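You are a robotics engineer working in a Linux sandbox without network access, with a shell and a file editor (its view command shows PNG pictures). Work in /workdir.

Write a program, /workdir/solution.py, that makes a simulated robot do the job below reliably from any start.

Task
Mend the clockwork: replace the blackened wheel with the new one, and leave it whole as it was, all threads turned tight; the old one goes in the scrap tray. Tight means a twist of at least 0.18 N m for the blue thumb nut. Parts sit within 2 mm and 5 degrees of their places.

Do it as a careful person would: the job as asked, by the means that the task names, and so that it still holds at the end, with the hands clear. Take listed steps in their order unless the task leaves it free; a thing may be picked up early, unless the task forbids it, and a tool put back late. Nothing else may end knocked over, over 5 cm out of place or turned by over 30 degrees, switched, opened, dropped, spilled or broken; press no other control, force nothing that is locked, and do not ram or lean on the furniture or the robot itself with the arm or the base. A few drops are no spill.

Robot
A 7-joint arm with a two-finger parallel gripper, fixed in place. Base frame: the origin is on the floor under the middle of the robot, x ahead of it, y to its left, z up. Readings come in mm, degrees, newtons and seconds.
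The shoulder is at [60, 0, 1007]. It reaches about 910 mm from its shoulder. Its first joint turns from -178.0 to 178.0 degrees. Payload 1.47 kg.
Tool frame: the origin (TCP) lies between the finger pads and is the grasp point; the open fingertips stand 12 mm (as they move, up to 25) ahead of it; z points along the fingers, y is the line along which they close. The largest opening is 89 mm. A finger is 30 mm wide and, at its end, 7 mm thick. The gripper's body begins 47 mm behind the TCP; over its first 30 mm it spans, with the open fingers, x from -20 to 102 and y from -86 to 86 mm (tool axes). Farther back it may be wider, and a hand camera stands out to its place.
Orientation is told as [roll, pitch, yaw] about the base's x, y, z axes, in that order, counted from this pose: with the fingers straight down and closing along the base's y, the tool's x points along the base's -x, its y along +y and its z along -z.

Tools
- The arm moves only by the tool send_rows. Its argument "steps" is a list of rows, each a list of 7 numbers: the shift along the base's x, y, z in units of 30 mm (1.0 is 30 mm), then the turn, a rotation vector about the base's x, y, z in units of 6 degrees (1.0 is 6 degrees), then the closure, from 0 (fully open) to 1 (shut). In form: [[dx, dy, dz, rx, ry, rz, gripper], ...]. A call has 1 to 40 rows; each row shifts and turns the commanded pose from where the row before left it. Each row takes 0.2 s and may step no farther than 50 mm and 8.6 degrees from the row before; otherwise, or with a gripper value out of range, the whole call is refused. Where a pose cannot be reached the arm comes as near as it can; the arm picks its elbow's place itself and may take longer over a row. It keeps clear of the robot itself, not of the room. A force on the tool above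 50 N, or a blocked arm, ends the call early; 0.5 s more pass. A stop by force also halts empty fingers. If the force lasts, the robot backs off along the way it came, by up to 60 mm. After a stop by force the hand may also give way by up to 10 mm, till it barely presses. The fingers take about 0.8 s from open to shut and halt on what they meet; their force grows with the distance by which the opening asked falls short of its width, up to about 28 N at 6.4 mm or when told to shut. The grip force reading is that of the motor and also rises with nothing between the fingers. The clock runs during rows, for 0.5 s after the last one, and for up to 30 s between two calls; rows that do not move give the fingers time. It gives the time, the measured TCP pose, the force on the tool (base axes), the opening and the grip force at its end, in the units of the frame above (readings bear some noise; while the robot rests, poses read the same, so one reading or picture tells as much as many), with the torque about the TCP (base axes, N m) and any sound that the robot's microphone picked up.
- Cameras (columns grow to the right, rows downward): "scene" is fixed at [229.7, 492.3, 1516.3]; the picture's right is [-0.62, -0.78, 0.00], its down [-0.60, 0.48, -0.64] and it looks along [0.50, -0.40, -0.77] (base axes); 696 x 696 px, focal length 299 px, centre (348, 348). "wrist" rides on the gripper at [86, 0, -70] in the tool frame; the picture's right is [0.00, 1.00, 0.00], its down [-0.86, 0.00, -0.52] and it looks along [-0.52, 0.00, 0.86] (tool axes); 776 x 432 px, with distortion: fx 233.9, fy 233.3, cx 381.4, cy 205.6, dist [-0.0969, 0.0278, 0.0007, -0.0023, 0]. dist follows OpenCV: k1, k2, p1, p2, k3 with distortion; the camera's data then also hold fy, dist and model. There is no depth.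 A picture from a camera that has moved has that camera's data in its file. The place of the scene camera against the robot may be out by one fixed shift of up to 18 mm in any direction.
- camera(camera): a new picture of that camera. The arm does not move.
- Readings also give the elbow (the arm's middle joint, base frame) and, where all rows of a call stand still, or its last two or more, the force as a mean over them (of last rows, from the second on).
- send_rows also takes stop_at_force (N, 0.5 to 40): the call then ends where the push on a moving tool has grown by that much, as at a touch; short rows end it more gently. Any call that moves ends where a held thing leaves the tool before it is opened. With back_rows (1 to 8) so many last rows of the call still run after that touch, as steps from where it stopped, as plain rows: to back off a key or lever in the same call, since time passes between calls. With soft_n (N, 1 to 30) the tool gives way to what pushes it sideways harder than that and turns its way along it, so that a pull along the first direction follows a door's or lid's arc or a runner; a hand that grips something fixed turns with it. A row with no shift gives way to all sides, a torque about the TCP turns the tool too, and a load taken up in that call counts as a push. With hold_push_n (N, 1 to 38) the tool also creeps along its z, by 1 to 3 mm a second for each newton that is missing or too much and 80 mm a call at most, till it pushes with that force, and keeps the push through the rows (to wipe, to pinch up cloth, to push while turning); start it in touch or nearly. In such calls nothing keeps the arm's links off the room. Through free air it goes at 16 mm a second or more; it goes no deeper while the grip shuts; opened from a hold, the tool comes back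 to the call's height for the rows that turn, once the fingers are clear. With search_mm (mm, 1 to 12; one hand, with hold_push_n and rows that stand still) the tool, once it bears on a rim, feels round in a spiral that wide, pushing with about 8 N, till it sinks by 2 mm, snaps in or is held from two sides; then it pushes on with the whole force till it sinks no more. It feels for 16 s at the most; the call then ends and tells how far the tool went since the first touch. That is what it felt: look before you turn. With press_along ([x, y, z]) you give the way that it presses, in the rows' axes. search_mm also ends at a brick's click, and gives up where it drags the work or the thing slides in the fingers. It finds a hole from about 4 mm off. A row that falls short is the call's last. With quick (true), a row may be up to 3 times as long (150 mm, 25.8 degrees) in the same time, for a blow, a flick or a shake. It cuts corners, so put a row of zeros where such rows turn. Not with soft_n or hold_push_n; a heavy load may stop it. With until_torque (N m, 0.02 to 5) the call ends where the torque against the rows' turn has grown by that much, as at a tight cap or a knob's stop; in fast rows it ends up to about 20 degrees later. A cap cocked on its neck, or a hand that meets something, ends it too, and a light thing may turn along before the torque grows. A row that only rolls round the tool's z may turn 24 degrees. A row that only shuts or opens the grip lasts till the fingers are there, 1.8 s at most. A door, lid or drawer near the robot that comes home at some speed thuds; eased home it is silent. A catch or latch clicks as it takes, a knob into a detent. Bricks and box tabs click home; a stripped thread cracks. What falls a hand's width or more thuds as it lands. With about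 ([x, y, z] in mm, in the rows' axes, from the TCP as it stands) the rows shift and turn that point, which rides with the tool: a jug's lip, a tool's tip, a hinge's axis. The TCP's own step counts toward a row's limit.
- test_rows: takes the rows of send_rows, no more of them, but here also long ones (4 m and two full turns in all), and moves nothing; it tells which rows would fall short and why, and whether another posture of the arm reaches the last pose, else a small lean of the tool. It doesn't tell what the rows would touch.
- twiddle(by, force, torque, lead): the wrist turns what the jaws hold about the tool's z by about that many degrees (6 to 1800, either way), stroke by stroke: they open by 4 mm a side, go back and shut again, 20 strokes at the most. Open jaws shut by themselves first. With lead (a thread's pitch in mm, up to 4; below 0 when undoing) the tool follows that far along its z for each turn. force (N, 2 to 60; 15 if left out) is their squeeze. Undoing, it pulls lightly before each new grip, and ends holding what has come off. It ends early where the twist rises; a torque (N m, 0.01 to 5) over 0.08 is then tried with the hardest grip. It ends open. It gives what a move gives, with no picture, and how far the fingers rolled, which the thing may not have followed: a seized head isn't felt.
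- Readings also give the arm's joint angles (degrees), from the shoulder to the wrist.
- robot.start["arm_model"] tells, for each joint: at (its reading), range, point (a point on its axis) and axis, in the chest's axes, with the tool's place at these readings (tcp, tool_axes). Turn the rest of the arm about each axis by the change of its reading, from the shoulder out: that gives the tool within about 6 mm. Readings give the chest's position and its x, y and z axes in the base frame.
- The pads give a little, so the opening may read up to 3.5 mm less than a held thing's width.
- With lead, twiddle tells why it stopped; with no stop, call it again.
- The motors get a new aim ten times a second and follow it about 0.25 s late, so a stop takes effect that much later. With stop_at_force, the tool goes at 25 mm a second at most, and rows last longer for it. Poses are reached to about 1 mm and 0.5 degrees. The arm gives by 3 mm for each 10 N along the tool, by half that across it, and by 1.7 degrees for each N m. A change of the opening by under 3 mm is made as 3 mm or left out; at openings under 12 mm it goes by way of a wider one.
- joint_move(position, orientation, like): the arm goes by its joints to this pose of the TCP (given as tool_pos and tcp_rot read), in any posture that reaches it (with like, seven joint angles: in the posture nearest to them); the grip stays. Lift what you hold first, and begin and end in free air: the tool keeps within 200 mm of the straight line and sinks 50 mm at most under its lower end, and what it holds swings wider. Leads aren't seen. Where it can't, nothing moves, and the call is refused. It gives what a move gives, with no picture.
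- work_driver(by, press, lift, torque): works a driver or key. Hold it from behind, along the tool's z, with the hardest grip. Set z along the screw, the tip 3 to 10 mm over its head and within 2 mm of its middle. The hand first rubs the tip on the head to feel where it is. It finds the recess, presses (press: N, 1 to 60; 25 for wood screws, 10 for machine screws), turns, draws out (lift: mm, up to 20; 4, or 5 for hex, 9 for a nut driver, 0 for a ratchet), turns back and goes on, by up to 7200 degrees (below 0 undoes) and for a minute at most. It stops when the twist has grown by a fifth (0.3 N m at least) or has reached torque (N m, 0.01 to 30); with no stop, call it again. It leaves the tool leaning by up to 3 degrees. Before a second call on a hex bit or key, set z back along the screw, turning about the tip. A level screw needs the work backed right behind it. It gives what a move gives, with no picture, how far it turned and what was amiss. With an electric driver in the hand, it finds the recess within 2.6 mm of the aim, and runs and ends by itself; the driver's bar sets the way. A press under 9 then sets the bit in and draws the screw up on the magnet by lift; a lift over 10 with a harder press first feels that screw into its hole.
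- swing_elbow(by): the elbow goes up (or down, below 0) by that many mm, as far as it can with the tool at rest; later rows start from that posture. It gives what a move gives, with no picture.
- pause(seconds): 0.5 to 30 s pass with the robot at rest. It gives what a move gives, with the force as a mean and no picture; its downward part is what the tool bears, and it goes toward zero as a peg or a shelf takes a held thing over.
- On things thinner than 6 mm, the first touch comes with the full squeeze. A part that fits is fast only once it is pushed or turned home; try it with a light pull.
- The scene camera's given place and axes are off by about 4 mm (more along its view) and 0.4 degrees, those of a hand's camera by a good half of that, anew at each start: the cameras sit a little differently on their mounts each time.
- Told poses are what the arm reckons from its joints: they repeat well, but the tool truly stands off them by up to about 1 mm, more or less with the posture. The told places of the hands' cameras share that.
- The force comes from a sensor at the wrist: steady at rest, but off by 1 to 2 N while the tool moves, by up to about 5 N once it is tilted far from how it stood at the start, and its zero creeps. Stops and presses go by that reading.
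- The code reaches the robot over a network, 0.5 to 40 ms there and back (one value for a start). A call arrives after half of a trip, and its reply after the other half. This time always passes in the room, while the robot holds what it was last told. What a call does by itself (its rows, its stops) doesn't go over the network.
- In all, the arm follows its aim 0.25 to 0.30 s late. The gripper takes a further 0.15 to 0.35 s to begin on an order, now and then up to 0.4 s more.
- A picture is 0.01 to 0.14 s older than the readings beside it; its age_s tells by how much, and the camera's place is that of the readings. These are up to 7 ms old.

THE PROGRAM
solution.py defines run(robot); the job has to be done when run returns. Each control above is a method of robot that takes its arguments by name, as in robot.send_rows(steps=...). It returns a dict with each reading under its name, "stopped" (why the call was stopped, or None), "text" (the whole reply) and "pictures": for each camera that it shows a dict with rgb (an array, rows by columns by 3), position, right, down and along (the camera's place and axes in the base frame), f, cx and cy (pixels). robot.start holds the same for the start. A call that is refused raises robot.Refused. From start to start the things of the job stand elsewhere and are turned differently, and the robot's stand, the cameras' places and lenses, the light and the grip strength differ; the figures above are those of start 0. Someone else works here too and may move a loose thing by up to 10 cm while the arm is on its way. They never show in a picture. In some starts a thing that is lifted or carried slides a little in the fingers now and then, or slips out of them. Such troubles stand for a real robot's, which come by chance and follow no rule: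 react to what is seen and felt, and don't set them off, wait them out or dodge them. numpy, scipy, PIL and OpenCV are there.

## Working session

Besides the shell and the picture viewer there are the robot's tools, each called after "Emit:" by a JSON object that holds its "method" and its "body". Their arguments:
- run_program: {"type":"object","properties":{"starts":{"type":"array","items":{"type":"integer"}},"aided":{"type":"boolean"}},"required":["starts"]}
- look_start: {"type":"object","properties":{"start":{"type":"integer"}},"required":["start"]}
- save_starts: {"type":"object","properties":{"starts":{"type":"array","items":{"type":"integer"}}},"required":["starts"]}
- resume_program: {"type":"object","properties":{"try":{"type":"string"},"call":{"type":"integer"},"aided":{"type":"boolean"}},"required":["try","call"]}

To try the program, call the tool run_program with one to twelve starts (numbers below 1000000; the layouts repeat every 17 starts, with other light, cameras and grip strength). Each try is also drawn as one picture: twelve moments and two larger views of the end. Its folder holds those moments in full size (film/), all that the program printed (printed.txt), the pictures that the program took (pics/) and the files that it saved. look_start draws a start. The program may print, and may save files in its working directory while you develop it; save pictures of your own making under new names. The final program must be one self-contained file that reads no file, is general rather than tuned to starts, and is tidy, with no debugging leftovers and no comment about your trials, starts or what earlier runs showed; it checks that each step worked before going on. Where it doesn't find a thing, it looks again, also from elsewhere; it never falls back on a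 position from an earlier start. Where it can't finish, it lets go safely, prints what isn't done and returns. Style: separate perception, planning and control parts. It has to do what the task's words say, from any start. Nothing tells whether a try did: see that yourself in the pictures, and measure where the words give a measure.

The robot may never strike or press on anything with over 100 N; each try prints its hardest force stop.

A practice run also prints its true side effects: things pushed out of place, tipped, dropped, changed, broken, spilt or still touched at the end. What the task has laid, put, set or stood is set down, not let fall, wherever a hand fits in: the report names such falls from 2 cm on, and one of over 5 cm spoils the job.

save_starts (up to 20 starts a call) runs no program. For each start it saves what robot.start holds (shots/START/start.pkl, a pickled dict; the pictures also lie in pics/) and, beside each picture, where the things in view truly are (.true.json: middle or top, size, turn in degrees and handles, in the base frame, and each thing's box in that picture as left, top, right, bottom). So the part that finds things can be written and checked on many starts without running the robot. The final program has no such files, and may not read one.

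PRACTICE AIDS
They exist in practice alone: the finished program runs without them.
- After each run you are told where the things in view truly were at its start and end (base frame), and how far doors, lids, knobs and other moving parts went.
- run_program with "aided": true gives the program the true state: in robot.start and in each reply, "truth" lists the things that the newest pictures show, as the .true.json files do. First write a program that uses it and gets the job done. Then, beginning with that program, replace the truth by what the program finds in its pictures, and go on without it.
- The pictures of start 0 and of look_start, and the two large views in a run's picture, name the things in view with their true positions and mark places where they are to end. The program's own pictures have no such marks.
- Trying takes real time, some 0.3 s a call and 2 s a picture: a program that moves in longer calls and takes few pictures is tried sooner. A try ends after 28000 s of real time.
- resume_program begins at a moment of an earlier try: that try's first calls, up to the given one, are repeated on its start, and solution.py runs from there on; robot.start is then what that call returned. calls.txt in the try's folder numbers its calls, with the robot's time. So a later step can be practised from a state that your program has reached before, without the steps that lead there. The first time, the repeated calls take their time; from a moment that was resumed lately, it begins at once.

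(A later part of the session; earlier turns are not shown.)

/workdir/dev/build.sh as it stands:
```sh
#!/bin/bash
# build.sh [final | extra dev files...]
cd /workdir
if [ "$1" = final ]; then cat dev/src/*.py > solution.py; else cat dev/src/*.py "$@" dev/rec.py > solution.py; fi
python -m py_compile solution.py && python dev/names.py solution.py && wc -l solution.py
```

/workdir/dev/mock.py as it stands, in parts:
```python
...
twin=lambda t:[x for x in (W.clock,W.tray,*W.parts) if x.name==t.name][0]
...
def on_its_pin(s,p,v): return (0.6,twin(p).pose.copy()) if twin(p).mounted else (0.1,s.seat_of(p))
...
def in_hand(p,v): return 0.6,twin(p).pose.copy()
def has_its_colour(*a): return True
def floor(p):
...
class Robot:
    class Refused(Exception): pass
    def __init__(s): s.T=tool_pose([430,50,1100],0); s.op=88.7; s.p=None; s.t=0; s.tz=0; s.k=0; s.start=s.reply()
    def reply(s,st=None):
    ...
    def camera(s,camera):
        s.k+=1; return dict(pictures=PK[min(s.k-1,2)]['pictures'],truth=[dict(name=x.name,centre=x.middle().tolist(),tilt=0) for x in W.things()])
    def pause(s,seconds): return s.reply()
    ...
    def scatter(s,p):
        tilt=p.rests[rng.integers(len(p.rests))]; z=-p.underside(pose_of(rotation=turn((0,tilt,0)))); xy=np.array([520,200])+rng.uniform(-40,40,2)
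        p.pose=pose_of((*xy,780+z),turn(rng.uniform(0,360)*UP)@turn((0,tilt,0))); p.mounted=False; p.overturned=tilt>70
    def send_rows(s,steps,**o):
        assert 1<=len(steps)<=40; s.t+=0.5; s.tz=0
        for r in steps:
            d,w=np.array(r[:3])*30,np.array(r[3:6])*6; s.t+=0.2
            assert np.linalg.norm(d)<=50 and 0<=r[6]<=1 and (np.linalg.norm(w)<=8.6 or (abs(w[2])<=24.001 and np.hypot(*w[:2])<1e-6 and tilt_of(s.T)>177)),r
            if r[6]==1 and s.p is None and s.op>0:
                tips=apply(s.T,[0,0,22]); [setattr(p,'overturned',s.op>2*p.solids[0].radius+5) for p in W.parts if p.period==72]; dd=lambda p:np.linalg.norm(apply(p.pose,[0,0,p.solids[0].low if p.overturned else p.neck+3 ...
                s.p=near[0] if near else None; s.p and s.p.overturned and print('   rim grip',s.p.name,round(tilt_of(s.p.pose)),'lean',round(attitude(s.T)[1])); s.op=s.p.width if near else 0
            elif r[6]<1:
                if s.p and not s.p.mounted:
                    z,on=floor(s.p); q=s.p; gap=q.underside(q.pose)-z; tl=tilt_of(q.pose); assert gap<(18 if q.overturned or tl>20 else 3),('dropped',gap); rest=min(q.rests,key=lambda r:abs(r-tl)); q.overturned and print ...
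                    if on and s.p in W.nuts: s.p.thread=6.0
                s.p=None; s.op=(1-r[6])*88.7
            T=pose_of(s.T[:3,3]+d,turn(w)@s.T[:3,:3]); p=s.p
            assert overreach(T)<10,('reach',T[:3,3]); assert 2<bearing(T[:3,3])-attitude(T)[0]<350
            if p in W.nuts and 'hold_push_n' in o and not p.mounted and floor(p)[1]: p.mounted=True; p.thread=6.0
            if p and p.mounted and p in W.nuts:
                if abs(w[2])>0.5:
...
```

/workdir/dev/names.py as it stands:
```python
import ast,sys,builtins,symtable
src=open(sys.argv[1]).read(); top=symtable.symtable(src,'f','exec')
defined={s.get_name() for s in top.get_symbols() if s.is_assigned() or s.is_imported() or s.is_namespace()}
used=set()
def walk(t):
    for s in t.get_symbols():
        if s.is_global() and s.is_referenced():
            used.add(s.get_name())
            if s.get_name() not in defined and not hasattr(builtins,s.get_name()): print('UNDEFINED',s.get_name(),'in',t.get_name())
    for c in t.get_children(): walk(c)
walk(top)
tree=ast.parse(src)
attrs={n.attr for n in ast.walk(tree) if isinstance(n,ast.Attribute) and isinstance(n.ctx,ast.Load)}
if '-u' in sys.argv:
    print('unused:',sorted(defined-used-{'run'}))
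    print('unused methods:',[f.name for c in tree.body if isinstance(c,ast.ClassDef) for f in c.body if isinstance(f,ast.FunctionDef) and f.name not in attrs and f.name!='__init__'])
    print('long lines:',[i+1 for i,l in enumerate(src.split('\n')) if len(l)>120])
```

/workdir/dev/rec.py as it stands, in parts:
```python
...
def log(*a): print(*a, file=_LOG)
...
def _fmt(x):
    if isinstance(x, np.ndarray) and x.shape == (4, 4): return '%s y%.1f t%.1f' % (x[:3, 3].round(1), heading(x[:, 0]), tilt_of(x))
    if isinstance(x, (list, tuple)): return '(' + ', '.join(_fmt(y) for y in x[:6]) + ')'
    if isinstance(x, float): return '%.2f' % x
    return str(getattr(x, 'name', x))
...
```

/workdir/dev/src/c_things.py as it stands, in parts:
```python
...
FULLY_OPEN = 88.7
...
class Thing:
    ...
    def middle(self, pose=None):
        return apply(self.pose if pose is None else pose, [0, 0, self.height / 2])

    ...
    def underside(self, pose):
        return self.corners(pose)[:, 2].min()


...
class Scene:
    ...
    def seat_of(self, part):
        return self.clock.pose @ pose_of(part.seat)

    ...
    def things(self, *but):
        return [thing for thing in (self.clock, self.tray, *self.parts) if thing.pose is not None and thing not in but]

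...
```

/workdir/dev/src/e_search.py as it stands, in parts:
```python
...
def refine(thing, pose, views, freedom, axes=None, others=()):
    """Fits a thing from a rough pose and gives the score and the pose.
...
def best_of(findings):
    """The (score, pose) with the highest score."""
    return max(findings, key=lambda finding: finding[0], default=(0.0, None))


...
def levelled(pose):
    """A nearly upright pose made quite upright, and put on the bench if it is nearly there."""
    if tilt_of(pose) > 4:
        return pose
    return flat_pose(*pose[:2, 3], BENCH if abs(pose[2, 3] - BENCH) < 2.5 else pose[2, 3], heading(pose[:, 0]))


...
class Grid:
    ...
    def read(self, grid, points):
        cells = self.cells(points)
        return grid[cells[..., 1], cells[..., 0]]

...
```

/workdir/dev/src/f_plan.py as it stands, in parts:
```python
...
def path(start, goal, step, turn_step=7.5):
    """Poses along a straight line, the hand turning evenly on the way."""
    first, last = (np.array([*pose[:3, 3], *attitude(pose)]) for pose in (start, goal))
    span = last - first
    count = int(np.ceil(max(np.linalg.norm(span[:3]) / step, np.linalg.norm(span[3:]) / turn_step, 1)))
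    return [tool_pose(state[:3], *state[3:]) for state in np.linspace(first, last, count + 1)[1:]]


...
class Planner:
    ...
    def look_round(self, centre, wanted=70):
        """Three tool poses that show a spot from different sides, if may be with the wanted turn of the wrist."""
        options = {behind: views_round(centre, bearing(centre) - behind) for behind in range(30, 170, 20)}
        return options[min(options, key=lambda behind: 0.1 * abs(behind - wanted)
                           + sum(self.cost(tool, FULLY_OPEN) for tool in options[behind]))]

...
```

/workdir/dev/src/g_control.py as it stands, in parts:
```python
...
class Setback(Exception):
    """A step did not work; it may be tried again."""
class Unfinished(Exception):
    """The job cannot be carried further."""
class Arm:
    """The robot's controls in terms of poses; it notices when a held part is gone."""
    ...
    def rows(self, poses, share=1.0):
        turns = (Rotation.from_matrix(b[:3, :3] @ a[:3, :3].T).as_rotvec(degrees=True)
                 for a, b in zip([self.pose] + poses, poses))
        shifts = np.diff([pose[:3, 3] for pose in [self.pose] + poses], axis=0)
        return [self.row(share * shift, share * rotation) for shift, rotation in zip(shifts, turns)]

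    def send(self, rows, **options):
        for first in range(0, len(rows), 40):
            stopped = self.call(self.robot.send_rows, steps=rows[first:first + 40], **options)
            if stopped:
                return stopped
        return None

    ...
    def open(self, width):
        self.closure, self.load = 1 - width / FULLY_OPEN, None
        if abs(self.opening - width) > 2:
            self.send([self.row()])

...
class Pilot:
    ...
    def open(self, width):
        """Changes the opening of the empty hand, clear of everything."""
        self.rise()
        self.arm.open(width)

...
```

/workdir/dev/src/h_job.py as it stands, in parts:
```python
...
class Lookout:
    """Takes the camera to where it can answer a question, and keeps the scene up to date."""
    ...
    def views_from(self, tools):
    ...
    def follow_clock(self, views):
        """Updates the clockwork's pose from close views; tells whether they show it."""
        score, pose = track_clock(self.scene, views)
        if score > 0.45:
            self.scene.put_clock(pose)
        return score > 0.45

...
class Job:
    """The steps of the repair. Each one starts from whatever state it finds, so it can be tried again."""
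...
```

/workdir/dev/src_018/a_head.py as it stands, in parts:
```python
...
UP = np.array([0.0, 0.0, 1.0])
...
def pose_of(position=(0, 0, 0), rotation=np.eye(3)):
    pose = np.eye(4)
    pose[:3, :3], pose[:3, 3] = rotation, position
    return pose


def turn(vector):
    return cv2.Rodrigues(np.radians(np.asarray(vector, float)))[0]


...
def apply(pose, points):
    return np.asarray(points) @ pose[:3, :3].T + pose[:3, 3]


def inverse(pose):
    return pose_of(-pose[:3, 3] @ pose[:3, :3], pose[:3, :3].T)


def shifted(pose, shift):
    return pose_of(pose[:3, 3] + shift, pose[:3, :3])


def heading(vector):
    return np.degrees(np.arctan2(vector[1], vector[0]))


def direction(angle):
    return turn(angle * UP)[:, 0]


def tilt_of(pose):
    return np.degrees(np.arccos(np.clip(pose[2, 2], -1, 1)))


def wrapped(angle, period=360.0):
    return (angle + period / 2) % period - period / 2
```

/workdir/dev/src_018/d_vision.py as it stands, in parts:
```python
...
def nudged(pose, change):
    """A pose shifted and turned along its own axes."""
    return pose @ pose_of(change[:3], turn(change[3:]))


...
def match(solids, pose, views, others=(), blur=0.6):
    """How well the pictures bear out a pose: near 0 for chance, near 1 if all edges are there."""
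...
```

```bash
cd /workdir; cat > dev/x_drop.py <<'E'

# ---- DEV: let parts fall on purpose; DEV_TRUTH: find them by the true state and store 9 views ----
import os as _os
DEV_TRUTH, DEV_P, DEV_CLOCK = True, 0.6, 0.55
_KEY = lambda t: {'first': 'thumb nut', 'second': 'thumb nut', 'new': 'new wheel', 'scrap': 'scrap tray'}.get(t.name.split()[0], t.name.split()[0])
_D = dict(done=set(), job=None, rng=None)
_job_init = Job.__init__
def _ji(self, robot):
    _job_init(self, robot); _D['job'] = self
    _D['rng'] = np.random.default_rng(int(robot.start['pictures']['wrist']['rgb'].astype(np.int64).sum()) % 100000)
Job.__init__ = _ji
_persist0 = Job.persist
def _p0(self, action, part, **k):
    _D['key'] = (action.__name__, getattr(part, 'name', '')); return _persist0(self, action, part, **k)
Job.persist = _p0
_move = Arm.move
def _dev_move(self, goal):
    job, rng = _D['job'], _D['rng']
    poses = path(self.pose, goal, 12)
    if self.load and _D['key'] not in _D['done'] and np.linalg.norm((goal - self.pose)[:2, 3]) > 60:
        _D['done'].add(_D['key'])
        if rng.random() < DEV_P:
            local = np.array([apply(inverse(job.scene.clock.pose), p[:3, 3]) for p in poses])
            over = np.flatnonzero((np.abs(local[:, 0]) < 95) & (np.abs(local[:, 1] - 30) < 73))
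            k = int(rng.choice(over)) if len(over) and rng.random() < DEV_CLOCK else int(rng.integers(len(poses)))
            k = max(k - 2, 0); part = self.load; rows = self.rows(poses)[:min(k + 4, 40)]
            for r in rows[k:]: r[6] = 1 - (part.width + 14) / FULLY_OPEN
            self.load, self.closure = None, rows[-1][6]
            self.send(rows); part.pose = self.pose @ self.held
            raise Setback(f"the {part.name} slipped out of the fingers (DEV)")
    return _move(self, goal)
Arm.move = _dev_move
_find = Lookout.find
def _dev_find(self, thing):
    scene = self.scene
    if not DEV_TRUTH or not isinstance(thing, Part) or not _D['done']: return _find(self, thing)
    def truth():
        c = [t for t in (_TRUTH[0] if _TRUTH else []) if _KEY(thing) in t['name'] and 'centre' in t]
        c = [t for t in c if all(np.linalg.norm(o.middle() - t['centre']) > 8 for o in scene.nuts if o is not thing) or thing not in scene.nuts]
        return c[0] if c else None
    centre, t = thing.middle(), None
    first = []
    for tool in self.planner.look_round(centre, 70): first += self.views_from([tool]); t = truth() or t
    if t is None:
        self.arm.robot.camera(camera='scene'); t = truth()
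    if t is None: return _find(self, thing)
    log('DEV truth', thing.name, t, 'expected', centre.round(0).tolist())
    if t['centre'][2] < 700: raise Unfinished('DEV on the floor')
    c = np.array(t['centre'], float); views = self.views_from(self.planner.look_round(c, 130)) + self.views_from(self.planner.look_round(c, 30))
    views += first
    log('DEV state', _pk.dumps([(x.name, x.pose, x.mounted, getattr(x, 'overturned', 0)) for x in scene.things()], 0).hex())
    if np.linalg.norm(c - scene.clock.middle()) < 200: self.follow_clock(views)
    if np.linalg.norm((c - scene.seat_of(thing)[:3, 3])[:2]) < 4.5 and t['tilt'] < 6:
        thing.pose, thing.mounted = on_its_pin(scene, thing, views)[1], True
    else:
        tries = []
        for a in range(0, 360, 15):
            p = pose_of((0, 0, 0), turn(t['tilt'] * direction(a)) @ turn(t['yaw'] * UP))
            if thing is scene.bridge: p = pose_of((0, 0, 0), turn(wrapped(t['yaw'] - heading(p[:, 0])) * UP) @ p[:3, :3])
            p = shifted(p, c - thing.middle(p)); tries.append((match(thing.solids, p, views, blur=2.0), p))
        score, pose = best_of(refine(thing, p, views, [1, 1, 1, 3, 3]) for _, p in sorted(tries, key=lambda x: -x[0])[:4])
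        if thing is scene.bridge and pose[:, 0] @ thing.pose[:, 0] < 0: pose = nudged(pose, [0, 0, 0, 0, 0, 180])
        log('DEV fit %.2f' % score, _fmt(pose), (thing.middle(pose) - c).round(1), 'local', apply(inverse(scene.clock.pose), c).round(0), _pk.dumps(pose, 0).hex())
        thing.pose, thing.mounted = levelled(pose), False
    thing.doubtful, thing.overturned = False, len(thing.rests) > 1 and tilt_of(thing.pose) > 70
Lookout.find = _dev_find
E
dev/build.sh dev/x_drop.py; sed -i "s/dict(name=x.name,centre=x.middle().tolist(),tilt=0)/dict(name=x.name,centre=x.middle().tolist(),tilt=round(tilt_of(x.pose)),yaw=heading(x.pose[:,0]))/; s/s.k=0; s.start=s.reply()/s.k=0; s.start=dict(s.reply(),pictures=PK[0]['pictures'])/" dev/mock.py; python dev/mock.py 1 3 0 2>&1 | tail -8 | cut -c1-200
```

```text
1891 solution.py
CRASH AssertionError(('dropped', np.float64(90.38000000000159)))
Stopped: ('dropped', np.float64(90.38000000000159)). Not done: take off the second thumb nut; take off the bridge; take off the silver wheel; take off the copper wheel; put the blackened wheel in the 
CRASH AssertionError(('dropped', np.float64(90.38000000000159)))
While withdrawing: ('dropped', np.float64(90.38000000000159)).
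CRASH AssertionError(('dropped', np.float64(90.38000000000159)))
While withdrawing: ('dropped', np.float64(90.38000000000159)).
END t 200 [('blacke', True), ('new wh', False), ('first ', False), ('second', False)] False [2153, 2153] [0. 0.]
```

```bash
cd /workdir; python - <<'E'
s=open('/workdir/dev/mock.py').read()
s=s.replace("            elif r[6]<1:\n","            elif r[6]<1 and s.p and not s.p.mounted and '_D' in globals() and s.p.underside(s.p.pose)>865: s.scatter(s.p); s.p=None; s.op=(1-r[6])*88.7\n            elif r[6]<1:\n")
s=s.replace("def has_its_colour(*a): return True","def refine(t,p,*a,**k): return 0.6,twin(t).pose.copy()\ndef match(*a,**k): return 0.5")
open('/workdir/dev/mock.py','w').write(s)
E
python dev/mock.py 1 3 0 2>&1 | tail -12 | cut -c1-200; grep -E "DEV (truth|fit)" /tmp/mock/log.txt | cut -c1-150 | head -4
```

```text
   tumble 54 -> 33 gap -0.0 lean -56
Setback: the silver wheel slipped out of the fingers (DEV).
Setback: the bridge slipped out of the fingers (DEV).
Setback: the first thumb nut slipped out of the fingers (DEV).
   rim grip first thumb nut 90 lean 24
   tumble 10 -> 0 gap 9.5 lean -56
The first thumb nut took a twist of 0.45 N m.
   rim grip second thumb nut 90 lean 24
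   tumble 10 -> 0 gap 9.5 lean -56
The second thumb nut took a twist of 0.45 N m.
The clockwork is mended, and the blackened wheel lies in the scrap tray.
END t 1215 [] True [-29, -29] [0. 0.]
DEV truth second thumb nut {'name': 'second thumb nut', 'centre': [504.15905857054264, 169.51300493166963, 786.2], 'tilt': 180, 'yaw': np.float64(-148
DEV fit 0.60 [504.2 169.5 792.7] y-148.8 t180.0 [0. 0. 0.] local [-164.    1.    6.] 636e756d70792e5f636f72652e6d756c746961727261790a5f7265636f6e73747
DEV truth second thumb nut {'name': 'second thumb nut', 'centre': [502.37134731994627, 287.2520842418071, 792.45], 'tilt': 90, 'yaw': np.float64(149.9
DEV fit 0.60 [508.  284.  792.4] y150.0 t90.0 [0. 0. 0.] local [-184.  117.   12.] 636e756d70792e5f636f72652e6d756c746961727261790a5f7265636f6e7374727
```

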